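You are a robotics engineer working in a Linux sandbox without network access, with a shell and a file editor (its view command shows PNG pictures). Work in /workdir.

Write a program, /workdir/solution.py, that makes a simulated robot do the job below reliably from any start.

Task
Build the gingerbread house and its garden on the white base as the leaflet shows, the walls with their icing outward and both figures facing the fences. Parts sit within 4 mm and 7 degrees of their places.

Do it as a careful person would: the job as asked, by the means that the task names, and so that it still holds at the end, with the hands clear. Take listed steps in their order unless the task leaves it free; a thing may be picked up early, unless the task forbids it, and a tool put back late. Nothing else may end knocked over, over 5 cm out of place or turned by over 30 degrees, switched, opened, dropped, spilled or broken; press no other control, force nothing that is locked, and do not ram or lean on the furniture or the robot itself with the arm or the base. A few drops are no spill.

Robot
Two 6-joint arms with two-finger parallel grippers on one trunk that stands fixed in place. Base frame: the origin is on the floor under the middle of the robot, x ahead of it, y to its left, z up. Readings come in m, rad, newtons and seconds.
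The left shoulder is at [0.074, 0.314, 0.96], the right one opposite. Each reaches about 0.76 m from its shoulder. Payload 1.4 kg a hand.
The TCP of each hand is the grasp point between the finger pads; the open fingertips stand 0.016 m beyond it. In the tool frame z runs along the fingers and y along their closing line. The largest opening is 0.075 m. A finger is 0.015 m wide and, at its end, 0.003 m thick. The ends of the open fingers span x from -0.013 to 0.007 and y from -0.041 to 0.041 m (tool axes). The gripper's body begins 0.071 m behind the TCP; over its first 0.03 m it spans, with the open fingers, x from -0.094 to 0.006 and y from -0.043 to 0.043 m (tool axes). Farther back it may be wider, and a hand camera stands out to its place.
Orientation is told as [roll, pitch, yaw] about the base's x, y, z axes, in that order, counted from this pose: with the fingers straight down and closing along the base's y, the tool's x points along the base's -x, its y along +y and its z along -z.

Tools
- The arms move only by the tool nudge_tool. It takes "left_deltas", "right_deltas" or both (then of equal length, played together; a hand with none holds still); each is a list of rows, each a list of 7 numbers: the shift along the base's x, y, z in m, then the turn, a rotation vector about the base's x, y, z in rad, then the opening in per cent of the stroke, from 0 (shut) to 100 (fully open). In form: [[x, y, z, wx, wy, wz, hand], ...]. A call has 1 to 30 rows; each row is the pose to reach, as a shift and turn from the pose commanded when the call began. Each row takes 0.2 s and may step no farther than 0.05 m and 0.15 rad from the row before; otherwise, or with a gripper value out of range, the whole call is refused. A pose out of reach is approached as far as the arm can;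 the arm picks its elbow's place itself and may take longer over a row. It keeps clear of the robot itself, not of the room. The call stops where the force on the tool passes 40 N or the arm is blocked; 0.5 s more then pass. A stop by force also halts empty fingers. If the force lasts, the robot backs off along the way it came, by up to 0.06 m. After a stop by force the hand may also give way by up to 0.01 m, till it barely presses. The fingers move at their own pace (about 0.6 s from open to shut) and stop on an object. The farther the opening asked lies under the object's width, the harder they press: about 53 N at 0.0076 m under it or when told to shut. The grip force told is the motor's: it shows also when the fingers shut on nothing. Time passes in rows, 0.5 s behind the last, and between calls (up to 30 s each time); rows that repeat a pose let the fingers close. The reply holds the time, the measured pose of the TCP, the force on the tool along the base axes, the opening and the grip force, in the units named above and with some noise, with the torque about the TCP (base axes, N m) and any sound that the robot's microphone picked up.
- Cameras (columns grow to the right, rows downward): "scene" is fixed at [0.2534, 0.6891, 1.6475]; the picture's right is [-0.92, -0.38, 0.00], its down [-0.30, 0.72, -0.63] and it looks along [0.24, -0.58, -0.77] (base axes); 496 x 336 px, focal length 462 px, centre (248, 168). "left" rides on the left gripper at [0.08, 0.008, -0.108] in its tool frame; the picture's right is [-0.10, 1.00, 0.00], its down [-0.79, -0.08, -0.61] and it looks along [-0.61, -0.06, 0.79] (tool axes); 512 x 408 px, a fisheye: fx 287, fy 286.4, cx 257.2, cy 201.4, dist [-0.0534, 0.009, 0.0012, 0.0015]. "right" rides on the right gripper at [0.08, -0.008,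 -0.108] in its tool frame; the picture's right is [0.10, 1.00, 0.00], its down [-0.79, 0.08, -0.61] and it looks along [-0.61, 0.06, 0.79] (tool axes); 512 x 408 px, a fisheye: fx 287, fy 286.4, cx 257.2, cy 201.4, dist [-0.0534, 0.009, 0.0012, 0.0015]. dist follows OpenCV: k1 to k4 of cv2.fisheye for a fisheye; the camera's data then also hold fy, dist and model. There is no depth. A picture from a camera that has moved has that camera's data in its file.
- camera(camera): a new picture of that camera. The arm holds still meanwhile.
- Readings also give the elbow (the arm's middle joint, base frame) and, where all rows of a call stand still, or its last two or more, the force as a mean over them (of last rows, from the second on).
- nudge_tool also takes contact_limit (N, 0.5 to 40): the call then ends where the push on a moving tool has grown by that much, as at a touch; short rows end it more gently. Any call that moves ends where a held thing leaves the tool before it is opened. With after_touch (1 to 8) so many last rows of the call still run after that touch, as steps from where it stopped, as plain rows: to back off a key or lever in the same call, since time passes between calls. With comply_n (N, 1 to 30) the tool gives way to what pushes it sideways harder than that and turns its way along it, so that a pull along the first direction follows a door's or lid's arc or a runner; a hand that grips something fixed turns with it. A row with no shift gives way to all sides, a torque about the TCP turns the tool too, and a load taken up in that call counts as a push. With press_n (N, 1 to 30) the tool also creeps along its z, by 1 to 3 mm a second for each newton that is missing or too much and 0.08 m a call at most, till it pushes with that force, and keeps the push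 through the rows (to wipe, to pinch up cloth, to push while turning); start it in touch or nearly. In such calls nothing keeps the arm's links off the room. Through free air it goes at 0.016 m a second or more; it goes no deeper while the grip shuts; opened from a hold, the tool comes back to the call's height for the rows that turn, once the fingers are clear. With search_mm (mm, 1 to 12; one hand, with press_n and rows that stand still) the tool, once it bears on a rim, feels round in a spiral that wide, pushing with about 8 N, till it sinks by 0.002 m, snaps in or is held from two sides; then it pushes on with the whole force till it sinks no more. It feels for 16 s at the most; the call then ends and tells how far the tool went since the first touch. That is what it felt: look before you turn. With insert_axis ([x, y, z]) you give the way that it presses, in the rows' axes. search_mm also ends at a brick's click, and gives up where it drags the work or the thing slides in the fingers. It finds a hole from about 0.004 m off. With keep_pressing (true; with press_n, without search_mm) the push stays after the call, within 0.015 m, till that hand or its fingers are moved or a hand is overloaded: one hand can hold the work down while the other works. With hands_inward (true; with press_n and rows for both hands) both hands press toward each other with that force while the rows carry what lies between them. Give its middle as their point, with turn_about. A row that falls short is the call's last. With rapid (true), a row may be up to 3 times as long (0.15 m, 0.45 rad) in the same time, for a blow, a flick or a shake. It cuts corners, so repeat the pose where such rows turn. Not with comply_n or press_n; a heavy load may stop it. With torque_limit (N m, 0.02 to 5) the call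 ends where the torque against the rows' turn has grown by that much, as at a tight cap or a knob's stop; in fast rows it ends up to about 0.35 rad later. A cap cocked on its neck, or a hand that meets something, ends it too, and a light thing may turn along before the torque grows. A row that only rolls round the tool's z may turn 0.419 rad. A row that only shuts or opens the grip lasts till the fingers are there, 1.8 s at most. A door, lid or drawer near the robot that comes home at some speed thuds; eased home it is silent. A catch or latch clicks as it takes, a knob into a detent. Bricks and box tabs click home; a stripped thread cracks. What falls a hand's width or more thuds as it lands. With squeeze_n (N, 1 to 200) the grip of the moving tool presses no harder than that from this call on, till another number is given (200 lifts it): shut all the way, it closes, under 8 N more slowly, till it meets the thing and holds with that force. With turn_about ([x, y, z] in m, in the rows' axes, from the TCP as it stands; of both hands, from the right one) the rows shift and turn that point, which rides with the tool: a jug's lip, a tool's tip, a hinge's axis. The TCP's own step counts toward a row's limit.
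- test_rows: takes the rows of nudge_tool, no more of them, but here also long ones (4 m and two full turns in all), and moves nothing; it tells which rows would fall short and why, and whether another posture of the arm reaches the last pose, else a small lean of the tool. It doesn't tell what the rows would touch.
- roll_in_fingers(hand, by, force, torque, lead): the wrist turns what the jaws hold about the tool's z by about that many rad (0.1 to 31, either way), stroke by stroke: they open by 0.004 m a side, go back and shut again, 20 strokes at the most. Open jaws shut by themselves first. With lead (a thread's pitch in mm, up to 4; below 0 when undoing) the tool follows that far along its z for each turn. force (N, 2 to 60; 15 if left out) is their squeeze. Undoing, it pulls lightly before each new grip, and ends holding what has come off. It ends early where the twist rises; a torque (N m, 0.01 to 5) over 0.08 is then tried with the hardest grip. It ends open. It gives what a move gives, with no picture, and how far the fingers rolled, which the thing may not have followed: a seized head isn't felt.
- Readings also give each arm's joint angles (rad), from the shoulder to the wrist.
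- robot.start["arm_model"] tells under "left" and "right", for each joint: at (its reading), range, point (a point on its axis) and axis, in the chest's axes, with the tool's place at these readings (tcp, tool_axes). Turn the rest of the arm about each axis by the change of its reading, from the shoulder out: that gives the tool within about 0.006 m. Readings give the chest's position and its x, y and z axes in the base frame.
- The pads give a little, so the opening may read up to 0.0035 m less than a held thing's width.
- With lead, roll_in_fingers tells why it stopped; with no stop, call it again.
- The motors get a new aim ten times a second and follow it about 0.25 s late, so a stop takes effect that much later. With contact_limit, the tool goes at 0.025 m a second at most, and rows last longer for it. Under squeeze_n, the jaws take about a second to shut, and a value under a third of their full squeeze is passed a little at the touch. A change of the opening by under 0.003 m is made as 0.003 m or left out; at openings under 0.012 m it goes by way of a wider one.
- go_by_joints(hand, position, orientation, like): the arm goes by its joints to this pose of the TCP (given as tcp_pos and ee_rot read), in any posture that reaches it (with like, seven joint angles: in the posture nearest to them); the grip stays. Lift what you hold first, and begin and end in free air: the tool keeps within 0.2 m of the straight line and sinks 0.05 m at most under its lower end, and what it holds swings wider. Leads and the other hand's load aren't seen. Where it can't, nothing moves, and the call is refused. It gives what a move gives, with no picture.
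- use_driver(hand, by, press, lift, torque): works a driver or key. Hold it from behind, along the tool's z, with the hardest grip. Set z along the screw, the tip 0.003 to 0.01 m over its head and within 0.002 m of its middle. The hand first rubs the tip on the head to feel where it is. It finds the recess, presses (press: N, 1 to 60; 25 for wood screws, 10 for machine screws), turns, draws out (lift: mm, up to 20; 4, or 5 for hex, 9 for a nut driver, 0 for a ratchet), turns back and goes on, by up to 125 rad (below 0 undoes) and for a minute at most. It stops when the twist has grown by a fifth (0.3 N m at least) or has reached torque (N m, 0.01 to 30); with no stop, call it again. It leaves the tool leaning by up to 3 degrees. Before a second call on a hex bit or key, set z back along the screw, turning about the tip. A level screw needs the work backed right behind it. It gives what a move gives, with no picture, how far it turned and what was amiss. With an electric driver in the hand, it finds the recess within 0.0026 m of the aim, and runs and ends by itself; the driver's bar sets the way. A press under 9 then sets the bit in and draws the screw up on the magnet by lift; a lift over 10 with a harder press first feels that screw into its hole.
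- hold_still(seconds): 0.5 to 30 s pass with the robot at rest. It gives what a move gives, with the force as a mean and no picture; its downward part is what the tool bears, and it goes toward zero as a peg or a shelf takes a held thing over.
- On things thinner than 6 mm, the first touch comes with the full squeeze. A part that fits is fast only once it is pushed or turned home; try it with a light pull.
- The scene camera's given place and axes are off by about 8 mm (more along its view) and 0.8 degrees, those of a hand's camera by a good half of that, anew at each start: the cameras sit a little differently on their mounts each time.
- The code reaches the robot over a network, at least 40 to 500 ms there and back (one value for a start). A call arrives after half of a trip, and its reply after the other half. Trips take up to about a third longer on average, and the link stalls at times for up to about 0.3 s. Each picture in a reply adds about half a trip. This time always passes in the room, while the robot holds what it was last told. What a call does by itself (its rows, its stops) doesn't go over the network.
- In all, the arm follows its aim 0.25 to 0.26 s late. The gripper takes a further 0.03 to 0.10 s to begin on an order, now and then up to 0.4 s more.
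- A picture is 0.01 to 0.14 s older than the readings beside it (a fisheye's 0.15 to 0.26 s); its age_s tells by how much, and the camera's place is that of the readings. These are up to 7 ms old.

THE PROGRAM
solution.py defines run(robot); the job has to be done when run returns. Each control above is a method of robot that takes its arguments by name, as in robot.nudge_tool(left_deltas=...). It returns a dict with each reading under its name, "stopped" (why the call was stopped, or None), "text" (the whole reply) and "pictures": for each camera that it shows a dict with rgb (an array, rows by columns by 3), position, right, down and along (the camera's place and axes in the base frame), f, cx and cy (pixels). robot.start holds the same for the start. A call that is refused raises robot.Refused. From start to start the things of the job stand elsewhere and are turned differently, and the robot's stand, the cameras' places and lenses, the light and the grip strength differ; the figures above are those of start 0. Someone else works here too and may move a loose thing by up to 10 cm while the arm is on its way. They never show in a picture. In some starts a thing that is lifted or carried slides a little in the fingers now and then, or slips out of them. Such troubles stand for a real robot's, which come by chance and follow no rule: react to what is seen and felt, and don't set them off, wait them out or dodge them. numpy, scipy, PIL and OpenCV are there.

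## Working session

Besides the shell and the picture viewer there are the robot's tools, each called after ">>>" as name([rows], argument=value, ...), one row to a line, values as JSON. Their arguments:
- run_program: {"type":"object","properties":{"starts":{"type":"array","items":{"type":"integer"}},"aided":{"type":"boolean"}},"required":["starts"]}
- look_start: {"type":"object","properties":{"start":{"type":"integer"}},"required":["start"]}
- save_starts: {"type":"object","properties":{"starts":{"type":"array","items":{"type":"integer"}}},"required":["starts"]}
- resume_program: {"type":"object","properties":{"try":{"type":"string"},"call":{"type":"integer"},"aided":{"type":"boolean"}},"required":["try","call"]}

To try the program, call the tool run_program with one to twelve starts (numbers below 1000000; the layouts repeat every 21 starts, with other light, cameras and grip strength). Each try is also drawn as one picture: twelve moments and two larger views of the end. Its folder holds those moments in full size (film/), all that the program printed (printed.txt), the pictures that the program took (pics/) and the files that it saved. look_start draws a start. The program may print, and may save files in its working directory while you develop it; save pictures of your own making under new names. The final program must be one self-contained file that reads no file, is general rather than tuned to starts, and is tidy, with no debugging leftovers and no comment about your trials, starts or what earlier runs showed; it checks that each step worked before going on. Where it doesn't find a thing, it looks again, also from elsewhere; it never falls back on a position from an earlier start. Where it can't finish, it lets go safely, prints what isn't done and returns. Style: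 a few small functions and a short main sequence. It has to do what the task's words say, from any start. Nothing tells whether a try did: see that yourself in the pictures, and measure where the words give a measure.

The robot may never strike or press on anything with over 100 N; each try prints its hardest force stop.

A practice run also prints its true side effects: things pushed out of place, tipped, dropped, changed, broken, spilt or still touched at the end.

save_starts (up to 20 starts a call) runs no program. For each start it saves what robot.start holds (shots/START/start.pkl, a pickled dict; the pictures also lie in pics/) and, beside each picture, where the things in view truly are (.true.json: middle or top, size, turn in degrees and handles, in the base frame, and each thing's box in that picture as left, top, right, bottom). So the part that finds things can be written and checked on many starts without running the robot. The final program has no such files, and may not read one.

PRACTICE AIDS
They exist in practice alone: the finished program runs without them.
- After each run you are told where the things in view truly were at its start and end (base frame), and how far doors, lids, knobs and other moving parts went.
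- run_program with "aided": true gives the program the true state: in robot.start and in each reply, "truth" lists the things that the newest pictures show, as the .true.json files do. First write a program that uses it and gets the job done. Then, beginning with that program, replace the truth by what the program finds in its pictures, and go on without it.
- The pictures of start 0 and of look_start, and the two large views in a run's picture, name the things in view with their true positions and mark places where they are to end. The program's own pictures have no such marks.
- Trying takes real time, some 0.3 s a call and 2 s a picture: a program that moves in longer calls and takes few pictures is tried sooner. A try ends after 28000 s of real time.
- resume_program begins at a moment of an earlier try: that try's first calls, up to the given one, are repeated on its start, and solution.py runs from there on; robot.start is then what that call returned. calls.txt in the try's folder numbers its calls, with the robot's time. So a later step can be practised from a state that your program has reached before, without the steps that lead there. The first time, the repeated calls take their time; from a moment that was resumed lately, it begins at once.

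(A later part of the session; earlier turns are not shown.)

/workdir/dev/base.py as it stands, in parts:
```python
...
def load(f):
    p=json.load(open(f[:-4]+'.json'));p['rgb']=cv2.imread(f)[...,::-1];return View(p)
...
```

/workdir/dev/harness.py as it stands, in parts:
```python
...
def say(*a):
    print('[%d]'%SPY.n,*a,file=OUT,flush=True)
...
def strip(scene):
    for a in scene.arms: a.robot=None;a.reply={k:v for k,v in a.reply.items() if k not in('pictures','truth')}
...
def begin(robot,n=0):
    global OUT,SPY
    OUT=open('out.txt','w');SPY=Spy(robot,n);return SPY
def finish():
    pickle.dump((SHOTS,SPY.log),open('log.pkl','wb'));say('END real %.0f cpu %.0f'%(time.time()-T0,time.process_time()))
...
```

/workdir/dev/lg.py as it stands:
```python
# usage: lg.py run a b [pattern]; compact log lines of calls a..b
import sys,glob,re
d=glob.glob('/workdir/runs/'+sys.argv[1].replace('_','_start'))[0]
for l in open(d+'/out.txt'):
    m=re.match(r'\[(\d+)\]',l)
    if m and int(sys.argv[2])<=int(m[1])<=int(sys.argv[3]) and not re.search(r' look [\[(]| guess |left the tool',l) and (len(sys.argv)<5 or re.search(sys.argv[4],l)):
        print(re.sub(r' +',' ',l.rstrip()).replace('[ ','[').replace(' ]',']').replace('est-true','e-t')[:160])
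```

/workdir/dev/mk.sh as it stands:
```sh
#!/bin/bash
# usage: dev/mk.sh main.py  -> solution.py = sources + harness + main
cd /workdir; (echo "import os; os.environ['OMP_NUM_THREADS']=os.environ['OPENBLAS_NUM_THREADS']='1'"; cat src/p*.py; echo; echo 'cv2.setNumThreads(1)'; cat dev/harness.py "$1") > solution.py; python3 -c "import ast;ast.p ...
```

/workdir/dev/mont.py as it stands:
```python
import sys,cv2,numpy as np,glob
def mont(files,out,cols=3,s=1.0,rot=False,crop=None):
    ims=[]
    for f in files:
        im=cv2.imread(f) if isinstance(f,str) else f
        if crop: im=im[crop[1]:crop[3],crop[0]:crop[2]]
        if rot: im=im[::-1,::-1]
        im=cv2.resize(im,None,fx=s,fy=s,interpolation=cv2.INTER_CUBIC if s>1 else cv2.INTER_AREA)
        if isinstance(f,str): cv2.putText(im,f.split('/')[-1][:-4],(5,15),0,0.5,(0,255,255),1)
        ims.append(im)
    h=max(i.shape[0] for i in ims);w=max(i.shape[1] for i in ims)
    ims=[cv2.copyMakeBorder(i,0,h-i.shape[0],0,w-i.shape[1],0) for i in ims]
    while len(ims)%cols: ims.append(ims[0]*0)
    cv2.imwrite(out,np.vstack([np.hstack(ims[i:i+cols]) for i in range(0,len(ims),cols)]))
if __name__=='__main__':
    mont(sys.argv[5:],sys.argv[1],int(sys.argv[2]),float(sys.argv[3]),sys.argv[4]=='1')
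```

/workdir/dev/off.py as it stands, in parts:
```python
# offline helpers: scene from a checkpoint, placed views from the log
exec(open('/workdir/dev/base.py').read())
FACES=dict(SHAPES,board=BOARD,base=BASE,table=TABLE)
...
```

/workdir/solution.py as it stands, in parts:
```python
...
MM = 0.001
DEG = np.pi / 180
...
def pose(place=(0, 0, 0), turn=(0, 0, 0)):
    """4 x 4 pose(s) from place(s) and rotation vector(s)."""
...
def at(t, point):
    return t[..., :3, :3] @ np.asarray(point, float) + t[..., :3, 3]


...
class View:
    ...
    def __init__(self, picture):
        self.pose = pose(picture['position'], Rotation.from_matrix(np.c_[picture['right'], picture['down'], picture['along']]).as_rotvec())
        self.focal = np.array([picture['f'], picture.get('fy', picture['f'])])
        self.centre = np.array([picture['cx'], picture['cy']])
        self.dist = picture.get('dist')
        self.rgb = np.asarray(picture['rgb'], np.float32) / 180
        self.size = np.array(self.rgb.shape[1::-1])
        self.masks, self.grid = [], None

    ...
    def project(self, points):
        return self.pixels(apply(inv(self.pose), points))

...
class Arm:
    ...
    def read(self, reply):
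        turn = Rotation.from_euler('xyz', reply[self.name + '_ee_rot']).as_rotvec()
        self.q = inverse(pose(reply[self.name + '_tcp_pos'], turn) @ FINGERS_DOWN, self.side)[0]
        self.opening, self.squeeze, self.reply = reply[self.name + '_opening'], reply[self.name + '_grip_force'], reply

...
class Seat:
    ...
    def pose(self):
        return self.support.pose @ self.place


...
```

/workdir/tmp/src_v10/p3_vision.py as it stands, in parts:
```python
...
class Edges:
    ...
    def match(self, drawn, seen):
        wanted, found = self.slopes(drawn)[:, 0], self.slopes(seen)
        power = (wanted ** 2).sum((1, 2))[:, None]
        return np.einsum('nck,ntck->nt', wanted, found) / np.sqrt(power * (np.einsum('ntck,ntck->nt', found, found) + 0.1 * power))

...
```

View /workdir/tmp/raw.png

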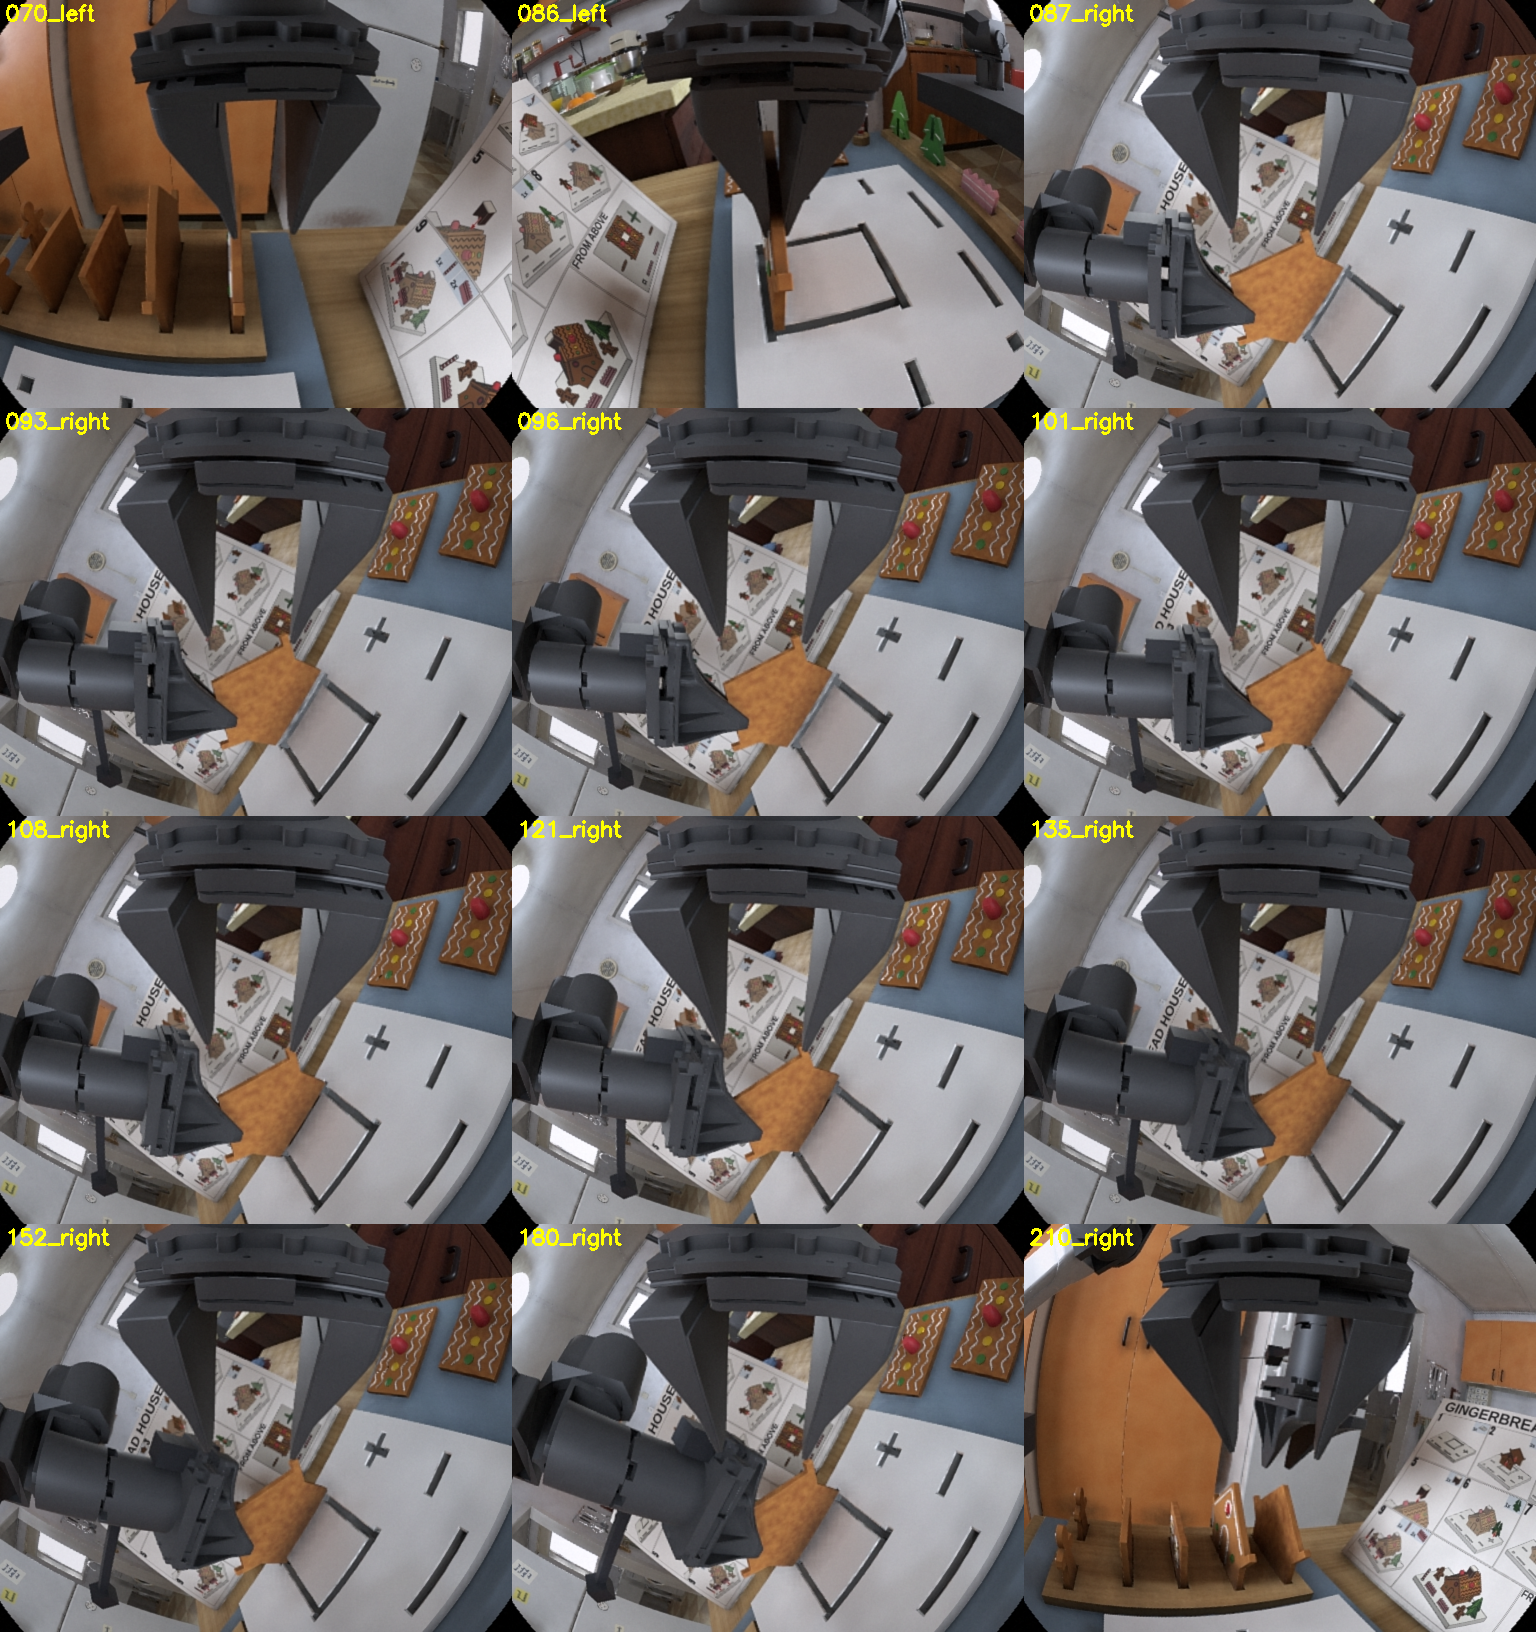

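```bash
cd /workdir && cat > dev/m11.py <<'E'
_bring=bring
class Enough(Exception): pass
def bring(scene,parts,goals):
    r=_bring(scene,parts,goals)
    if r.name=='gable': raise Enough()
    return r
_run=run
def run(robot):
    robot=begin(robot)
    try: _run(robot)
    except Enough: pass
    except Exception: say(traceback.format_exc())
    finally: finish()
E
dev/mk.sh dev/m11.py; python3 - <<'E'
import cv2,numpy as np,sys
sys.path.insert(0,'dev')
from mont import mont
ims=[]
for n in '092_left 095_left 100_left 103_left 107_left 110_left 113_left 120_left 134_left 151_left 179_left 234_left'.split():
    im=np.ascontiguousarray(np.rot90(cv2.imread('runs/048_start364/pics/%s.png'%n),2)[150:408,130:420]);im=cv2.resize(im,None,fx=1.3,fy=1.3);cv2.putText(im,n,(5,20),0,.7,(0,255,255),2);ims.append(im)
mont(ims,'tmp/raw.png',4)
E
```

```text
(no output)
```

View /workdir/tmp/raw.png

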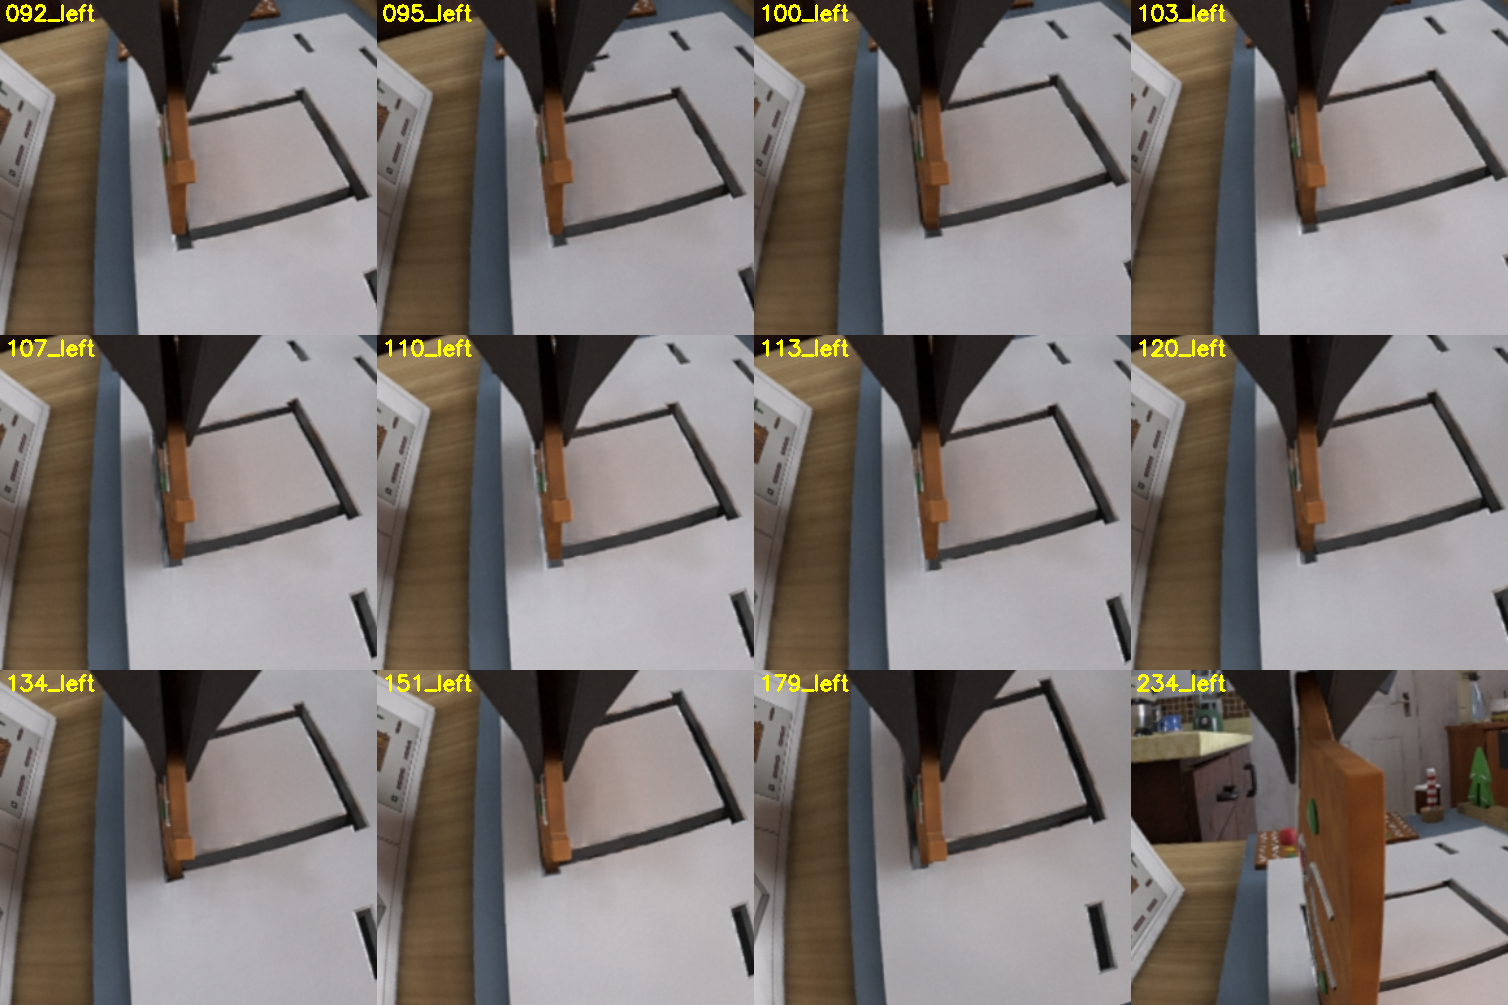

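>>> run_program(starts=[364], aided=true)

```text
start 364: the program ran to its end; ended at 352 s after 110 calls; force stops 0; side effects: none; picture: runs/049_start364/film.png
truly, at the start (base frame, m): gingerbread gable middle [0.535, 0.195, 0.807], turned -90.0 degrees; gingerbread wall middle [0.425, 0.195, 0.784], turned -90.0 degrees; gingerbread roof panel middle [0.43, -0.329, 0.764], turned 172.0 degrees; gingerbread figure middle [0.31, 0.237, 0.787], turned -90.0 degrees; wafer fence middle [0.28, 0.005, 0.772], turned -90.0 degrees; gingerbread gable middle [0.48, 0.195, 0.807], turned -90.0 degrees; gingerbread wall middle [0.37, 0.195, 0.784], turned -90.0 degrees; gingerbread roof panel middle [0.547, -0.298, 0.764], turned 0.0 degrees; gingerbread figure middle [0.31, 0.153, 0.787], turned -90.0 degrees; wafer fence middle [0.28, -0.105, 0.772], turned -90.0 degrees; chocolate chimney middle [0.337, -0.379, 0.772], turned -158.0 degrees; forked tree half middle [0.28, -0.215, 0.792], turned -90.0 degrees; pointed tree half middle [0.28, -0.318, 0.799], turned -90.0 degrees; peppermint stick middle [0.35, -0.335, 0.787], turned -90.0 degrees; pastry board middle [0.42, -0.05, 0.754], turned -90.0 degrees; grooved house base middle [0.46, -0.05, 0.763], turned -90.0 degrees
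truly, at the end (base frame, m): gingerbread gable middle [0.545, -0.05, 0.815], turned 90.0 degrees; gingerbread wall middle [0.425, 0.195, 0.784], turned -90.0 degrees; gingerbread roof panel middle [0.43, -0.329, 0.764], turned 172.0 degrees; gingerbread figure middle [0.31, 0.237, 0.787], turned -90.0 degrees; wafer fence middle [0.28, 0.005, 0.772], turned -90.0 degrees; gingerbread gable middle [0.48, 0.195, 0.807], turned -90.0 degrees; gingerbread wall middle [0.37, 0.195, 0.784], turned -90.0 degrees; gingerbread roof panel middle [0.547, -0.298, 0.764], turned 0.0 degrees; gingerbread figure middle [0.31, 0.153, 0.787], turned -90.0 degrees; wafer fence middle [0.28, -0.105, 0.772], turned -90.0 degrees; chocolate chimney middle [0.337, -0.379, 0.772], turned -158.0 degrees; forked tree half middle [0.28, -0.215, 0.792], turned -90.0 degrees; pointed tree half middle [0.28, -0.318, 0.799], turned -90.0 degrees; peppermint stick middle [0.35, -0.335, 0.787], turned -90.0 degrees; grooved house base middle [0.46, -0.05, 0.763], turned -90.0 degrees; pastry board middle [0.42, -0.05, 0.754], turned -90.0 degrees
```

```bash
cd /workdir && cp tmp/final_v10.py solution.py && python3 dev/lg.py 049_364 44 112 | cut -c1-150; python3 - <<'E'
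import cv2,numpy as np,sys
sys.path.insert(0,'dev')
from mont import mont
ims=[]
for n in '093 096 101 104 108 111 114 121 125 135 139 142 152 156 159 163'.split():
    im=np.ascontiguousarray(np.rot90(cv2.imread('runs/048_start364/pics/%s_right.png'%n),2)[210:370,190:370]);im=cv2.resize(im,None,fx=2.2,fy=2.2,interpolation=cv2.INTER_CUBIC);cv2.putText(im,n,(5,20),0,.7,(0,255,255),2);ims.append(im)
mont(ims,'tmp/raw.png',4)
E
```

```text
[71] CHECKPOINT found real 493 cpu 94 clock 248
[71] gable [0. -30. 70.] l c4.9 tilt 20 camdn lean 0/9 open 27/33 to [84. 0.]
[77] rest 0.71 [0.5 -0.5 -0.1] [0.1 0.8 0.2] | e-t [-9.2 -15.6 -0.1] yaw 0.3 tilt 1/0
[79] cage [0.5 1.2 1.7] [-0.2 -0.2 0.1]
[80] cage [-0.8 0.6 -1.4] [-0.2 -0. 0.]
[81] pinch 27.0 > 6.7 mm 4.3 N 1.0 s
[82] lifted 6.7 mm 4.1 N
[89] hold 0.65 0.65 3.7 N [1.5 -0.9 -2.7] [0.4 -0.2 -0.7] | e-t [-7.9 -15.1 0.4] yaw -0.9 tilt 8/8
[89] stance 1.5 > 1.8 lean 9
[95] hold 0.59 4.8 N [1.5 -3.5 -5.3] [-1.8 -0.1 -0.8] | e-t [-8.1 -15.7 -1.] yaw -1.1 tilt 9/9
[95] hover [-1.4 -2.1 14.6] [-2. -0.1 0.2]
[95] stance 1.8 > 1.4 lean 9
[98] hold 0.68 3.6 N [1.7 -3.4 -5.1] [-1.7 -0.2 -0.8] | e-t [-8. -15.6 -0.7] yaw -0.1 tilt 9/9
[98] hover [-0.5 0.1 17.9] [0.1 -0.1 -0.1]
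[100] stir [-1.1 -0.2 5.8] [0.1 -0.1 -0.1]
[100] stir [-1.1 -0.2 5.8] [0.1 -0.1 -0.1]
[102] hold 0.60 4.2 N [0.2 -4.3 -6.] [-2.4 0.5 -0.5] | e-t [-7.1 -15.4 -1.7] yaw 0.1 tilt 10/9
[102] down [-2.3 -0.4 5.] [-0.6 0.7 0.2]
[103] home [-2.6 -1. 10.2] [-0.5 0.7 0.5]
[110] placed 0.53 off 0.29 [1.4 0.6 -0.8] [0.1 -1.6 0.5] | e-t [-8.7 -15.6 -0.8] yaw 0.7 tilt 2/0
[110] CHECKPOINT put real 742 cpu 114 clock 351
[110] END real 742 cpu 114
```

View /workdir/tmp/raw.png

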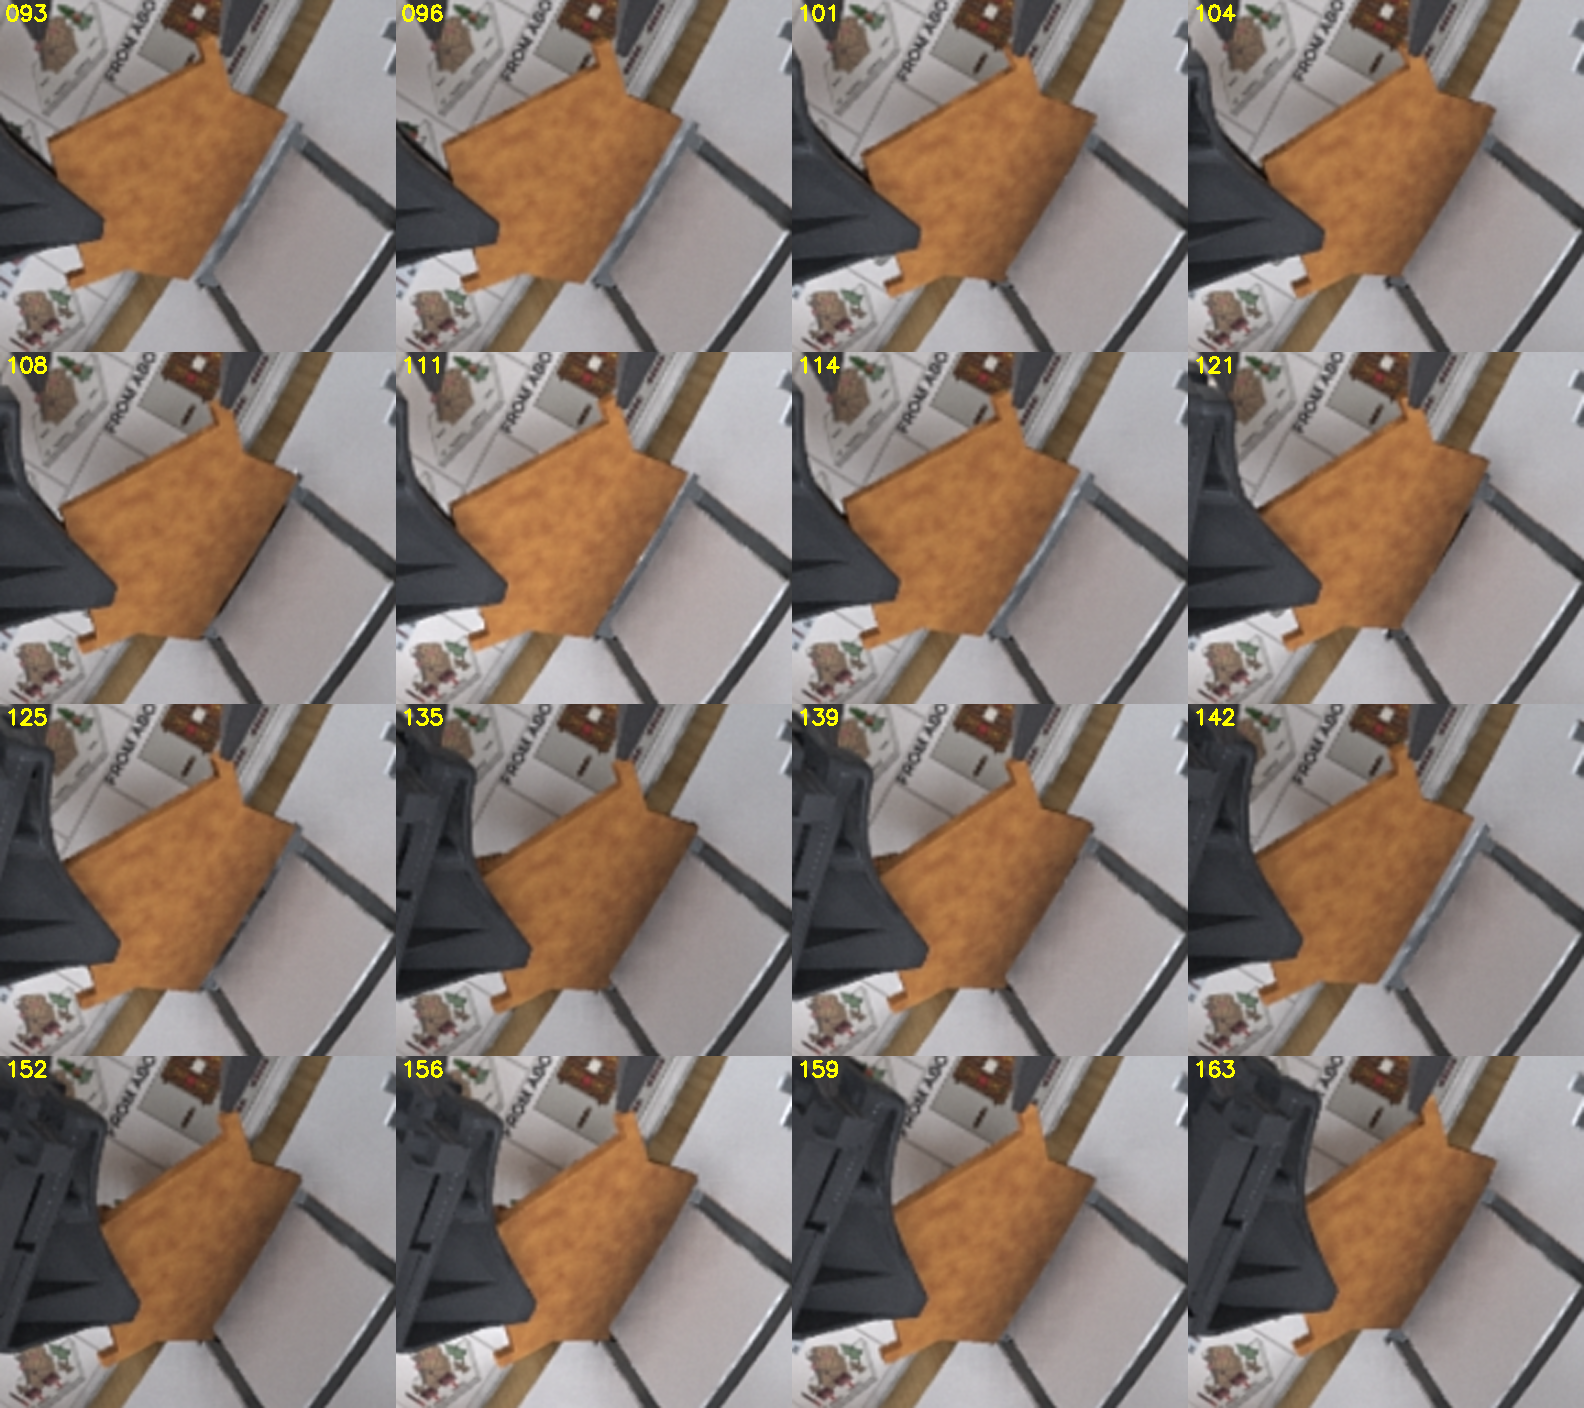

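```bash
cd /workdir && cat > tmp/s4.py <<'E'
import glob,re,numpy as np,collections
S=collections.defaultdict(list)
for d in sorted(glob.glob('/workdir/runs/04[0-59]*')+glob.glob('/workdir/runs/047*')+glob.glob('/workdir/runs/03[6-9]*')):
    cur=None
    try: L=open(d+'/out.txt')
    except Exception: continue
    for l in L:
        m=re.match(r'\[(\d+)\] ([a-z ]+) \[(.*?)\] (.) c([\d.]+) tilt\s*(\d+) cam\w+ lean (-?\d+)/(-?\d+).* to \[(.*?)\]',l)
        if m:
            g=np.array(m[3].split(),float)
            cur=dict(run=d[-12:],n=m[1],c=float(m[5]),tilt=int(m[6]),l0=int(m[7]),l1=int(m[8]),hov=0,down=0,mis='',rot=0,to=m[9],g=g) if m[2]=='gable' else None
            if cur: S['off' if abs(g[1])>20 else 'high' if g[2]>90 else 'mid' if g[2]==80 and g[1]==0 else 'held'].append(cur)
        elif cur:
            cur['hov']+=' hover' in l;cur['down']+=' down' in l
            if 'MISHAP' in l: cur['mis']=l.split('gable')[-1].strip()[:12]
            m=re.match(r'\[\d+\]\s+hold .*N \[(.*?)\] \[(.*?)\]',l)
            if m: cur['rot']=max(cur['rot'],abs(float(m[2].split()[0])))
for k,v in S.items():
    print(k,len(v),'hov %.1f'%np.mean([x['hov'] for x in v]),'down %.2f'%np.mean([x['down'] for x in v]),'multi',sum(x['down']>1 for x in v),'mis',collections.Counter(x['mis'] for x in v if x['mis']),'rot %.1f'%np.mean([x['rot'] for x in v]))
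for k in ('off',):
    for x in S[k]: print(' ',x['run'],x['n'],x['c'],x['tilt'],x['l0'],x['l1'],'hov',x['hov'],'down',x['down'],'rot',x['rot'],x['mis'],x['to'])
print([(x['run'][-3:],x['down'],x['l1'],x['rot']) for k in ('mid','high') for x in S[k] if x['down']>1])
E
python3 tmp/s4.py | cut -c1-400
```

```text
mid 171 hov 2.3 down 1.60 multi 29 mis Counter({'does not go ': 6, 'has shifted ': 3, 'is lost': 1}) rot 2.7
off 50 hov 2.2 down 1.22 multi 10 mis Counter({'is lost': 2, 'does not go ': 2}) rot 2.6
high 22 hov 2.1 down 1.05 multi 2 mis Counter({'is lost': 2, 'does not go ': 1}) rot 3.8
held 8 hov 4.2 down 2.50 multi 3 mis Counter({'does not go ': 2, 'is lost': 1, 'has shifted ': 1}) rot 4.8
  036_start213 89 10.6 20 -12 6 hov 2 down 1 rot 0.3  -14.   0.
  036_start213 154 6.2 50 -12 0 hov 3 down 1 rot 1.7  -14.   0.
  036_start217 44 4.7 20 0 9 hov 3 down 1 rot 1.0  84.  0.
  036_start219 58 17.6 59 -9 -6 hov 2 down 1 rot 1.7  -14.   0.
  036_start219 89 11.1 9 -9 21 hov 4 down 2 rot 10.5 is lost 84.  0.
  036_start223 59 12.0 39 -15 18 hov 3 down 4 rot 5.9 is lost 84.  0.
  038_start218 75 8.5 20 -12 12 hov 2 down 0 rot 0.6  84.  0.
  038_start219 60 17.6 59 -9 -3 hov 2 down 0 rot 0.8  -14.   0.
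  039_start215 64 16.1 29 -15 12 hov 2 down 1 rot 2.0  -14.   0.
  039_start219 68 19.0 59 -9 -3 hov 2 down 1 rot 2.1  -14.   0.
  040_start236 62 16.0 29 -15 12 hov 1 down 1 rot 5.4  -14.   0.
  040_start240 62 18.5 59 -9 -3 hov 2 down 1 rot 1.5  -14.   0.
  040_start241 97 9.2 9 -12 15 hov 10 down 3 rot 7.1 does not go  84.  0.
  040_start241 183 9.7 3 3 3 hov 1 down 1 rot 6.8   20. 245.
  040_start241 295 5.4 50 -9 0 hov 2 down 1 rot 1.2  -14.   0.
  040_start244 65 10.6 39 -15 15 hov 4 down 3 rot 4.6  84.  0.
  042_start256 61 9.2 9 -12 15 hov 2 down 2 rot 1.0  84.  0.
  042_start256 112 5.3 50 -9 0 hov 1 down 1 rot 0.6  -14.   0.
  042_start261 66 18.8 59 -9 -3 hov 3 down 1 rot 1.3  -14.   0.
  042_start262 113 9.6 9 -12 15 hov 1 down 1 rot 1.1  84.  0.
  042_start262 153 5.3 50 -9 0 hov 1 down 1 rot 0.8  -14.   0.
  042_start265 62 10.3 20 -15 15 hov 1 down 1 rot 1.9  84.  0.
  042_start268 75 13.9 20 -18 18 hov 1 down 1 rot 6.6  84.  0.
  043_start276 64 10.2 20 -12 6 hov 2 down 1 rot 4.3  -14.   0.
  043_start276 134 6.1 50 -12 0 hov 1 down 1 rot 2.9  -14.   0.
  043_start277 63 9.4 29 -9 6 hov 3 down 2 rot 2.3  -14.   0.
  043_start277 148 5.2 39 -9 0 hov 2 down 1 rot 0.7  -14.   0.
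  043_start282 61 18.3 59 -9 -3 hov 1 down 1 rot 5.2  -14.   0.
  043_start283 98 9.3 9 -12 15 hov 2 down 1 rot 0.5  84.  0.
  043_start286 63 10.8 39 -15 15 hov 2 down 1 rot 3.6  84.  0.
  043_start288 47 4.8 39 0 6 hov 3 down 1 rot 0.6  84.  0.
  044_start300 51 5.6 20 0 9 hov 3 down 2 rot 4.3  84.  0.
  044_start301 68 4.9 20 0 9 hov 1 down 1 rot 1.8  84.  0.
  044_start303 64 19.1 59 -9 -3 hov 1 down 1 rot 0.6  -14.   0.
  044_start307 61 10.4 39 -15 15 hov 2 down 2 rot 1.6  84.  0.
  045_start318 62 10.2 20 -12 6 hov 1 down 1 rot 0.6  -14.   0.
  045_start318 129 6.1 50 -12 0 hov 1 down 1 rot 0.7  -14.   0.
  045_start324 60 18.4 59 -9 -3 hov 5 down 1 rot 5.1  -14.   0.
  045_start324 109 11.1 9 -3 9 hov 1 down 1 rot 2.2  -14.   0.
  045_start325 129 9.6 9 -12 15 hov 2 down 1 rot 3.3 does not go  84.  0.
  045_start325 170 11.2 6 3 3 hov 1 down 1 rot 3.2   20. 245.
  045_start325 260 5.3 50 -9 0 hov 1 down 1 rot 1.3  -14.   0.
  045_start328 62 10.6 39 -12 18 hov 1 down 1 rot 3.2  84.  0.
  047_start339 64 10.3 20 -12 6 hov 5 down 2 rot 9.4  -14.   0.
  047_start339 159 6.2 50 -12 0 hov 2 down 1 rot 1.2  -14.   0.
  047_start345 66 19.1 59 -9 0 hov 2 down 0 rot 0.8  -36. -88.
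  047_start346 238 5.6 50 -9 0 hov 1 down 1 rot 0.9  -14.   0.
  047_start349 74 10.6 39 -15 15 hov 1 down 1 rot 1.6  84.  0.
  047_start352 64 14.0 39 -15 21 hov 4 down 2 rot 1.5  84.  0.
  049_start364 71 4.9 20 0 9 hov 2 down 1 rot 2.4  84.  0.
[('211', 2, 0, 3.0), ('211', 3, 3, 3.2), ('215', 2, -12, 2.2), ('218', 2, 6, 0.9), ('219', 18, -3, 22.7), ('223', 45, -6, 4.4), ('224', 4, 0, 5.8), ('229', 3, 0, 3.2), ('215', 2, -6, 5.4), ('219', 7, 12, 2.9), ('219', 2, 12, 0.8), ('224', 2, 6, 0.5), ('231', 2, 18, 2.8), ('231', 3, -9, 2.8), ('233', 5, 0, 3.3), ('241', 4, 9, 7.8), ('243', 2, 6, 3.5), ('243', 7, 0, 0), ('247', 2, 21, 4.5), ('261', 
```

```bash
cd /workdir && python3 - <<'E'
import cv2,numpy as np,sys
sys.path.insert(0,'dev')
from mont import mont
ims=[]
for n in '186_right 195_right 205_right 214_left 216_left 223_left 235_right 239_right 242_right 251_right 260_right 259_left'.split():
    im=np.ascontiguousarray(np.rot90(cv2.imread('runs/048_start364/pics/%s.png'%n),2)[90:]);cv2.putText(im,n,(5,20),0,.7,(0,255,255),2);ims.append(im)
mont(ims,'tmp/raw.png',3)
E
```

```text
(no output)
```

View /workdir/tmp/raw.png

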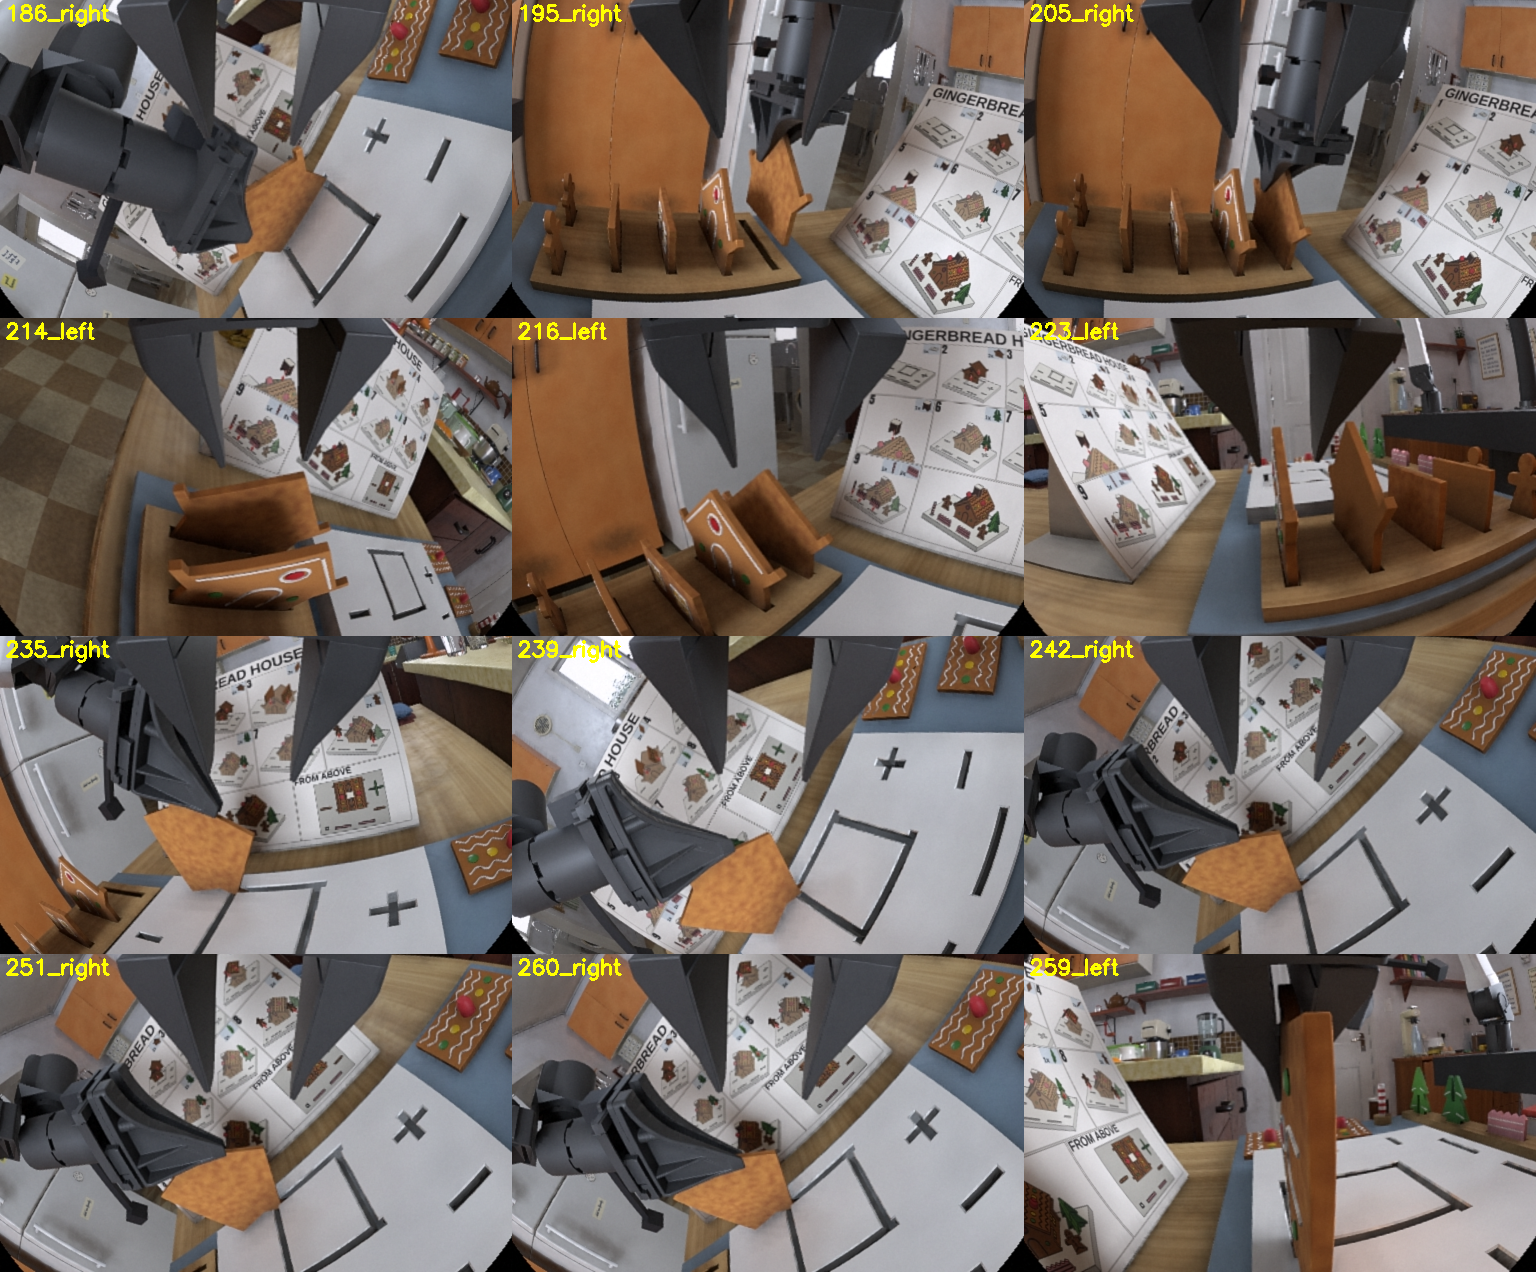

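```bash
cd /workdir && python3 - <<'E'
import cv2,numpy as np,sys
sys.path.insert(0,'dev')
from mont import mont
ims=[]
for n,x,y in (('235_right',110,200),('239_right',130,240),('242_right',130,230),('260_right',120,230),('223_left',190,150),('234_left',170,150)):
    im=np.ascontiguousarray(np.rot90(cv2.imread('runs/048_start364/pics/%s.png'%n),2)[y:y+168,x:x+190]);im=cv2.resize(im,None,fx=2.7,fy=2.7,interpolation=cv2.INTER_CUBIC);cv2.putText(im,n,(5,20),0,.7,(0,255,255),2);ims.append(im)
mont(ims,'tmp/raw.png',3)
E
sed -n '186,226p' runs/048_start364/calls.txt | awk '{printf "%s:%s:%s ", $1,$2,substr($4,1,1)}'
```

```text
186:560.8:c 187:563.8:n 188:566.2:n 189:568.7:n 190:569.7:n 191:572.1:n 192:572.9:g 193:573.7:n 194:579.6:n 195:580.4:g 196:586.6:n 197:586.7:c 198:586.8:c 199:612.9:n 200:613.0:c 201:613.2:c 202:638.8:n 203:638.9:c 204:639.1:c 205:662.9:n 206:666.2:n 207:669.2:n 208:671.6:n 209:672.4:g 210:674.8:n 211:674.9:c 212:675.1:c 213:701.4:n 214:702.6:n 215:703.4:g 216:706.4:n 217:709.9:n 218:713.2:n 219:713.3:c 220:713.4:c 221:738.6:n 222:748.2:n 223:749.0:n 224:751.3:n 225:757.4:n 226:762.6:n 
```

View /workdir/tmp/raw.png

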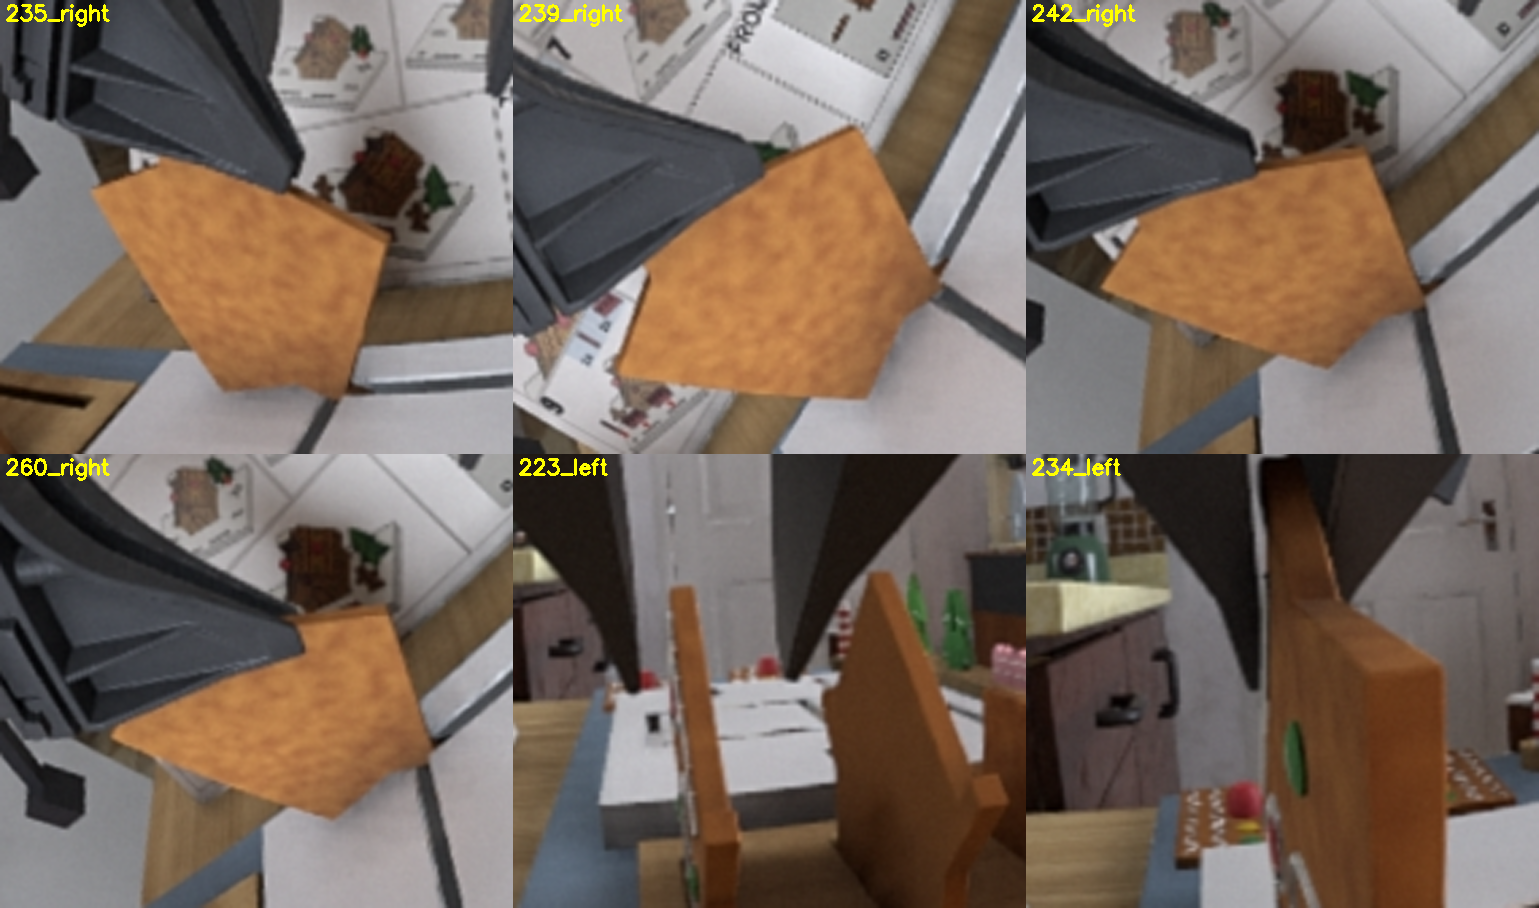

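```bash
cd /workdir && cmp solution.py runs/048_start20/solution.py && echo same-as-tested; cat > tmp/w.py <<'E'
exec(open('/workdir/dev/base.py').read())
ims=[]
for st,(x,y,yaw) in {20:(518.1,-.3,1.5),358:(510,-100,0),361:(516,-47.4,-1.8),367:(515.6,-48.4,-1.9)}.items():
    B=pose((x*MM,y*MM,.752),Z*yaw*DEG);c=at(B,np.array([35,48,45])*MM)
    fs=sorted(glob.glob('/workdir/runs/048_start%d/pics/*_left.png'%st))[-30:]
    def sc(f):
        p=json.load(open(f[:-4]+'.json'));d=np.array(p['position'])-c;n=np.linalg.norm(d)
        return d[1]/n/n**.5*(-d@np.array(p['along'])/n>.7)
    for f in sorted(fs,key=sc)[-2:]:
        u,v=load(f).project(c[None])[0];im=cv2.imread(f);u=int(np.clip(u,95,512-95));v=int(np.clip(v,85,408-85))
        im=cv2.resize(np.ascontiguousarray(np.rot90(im[v-85:v+85,u-95:u+95],2)),None,fx=2,fy=2,interpolation=cv2.INTER_CUBIC);cv2.putText(im,'%d %s'%(st,f[-12:-4]),(5,20),0,.7,(0,255,255),2);ims.append(im)
mont(ims,'/workdir/tmp/raw.png',4)
E
python3 tmp/w.py
```

```text
same-as-tested
```

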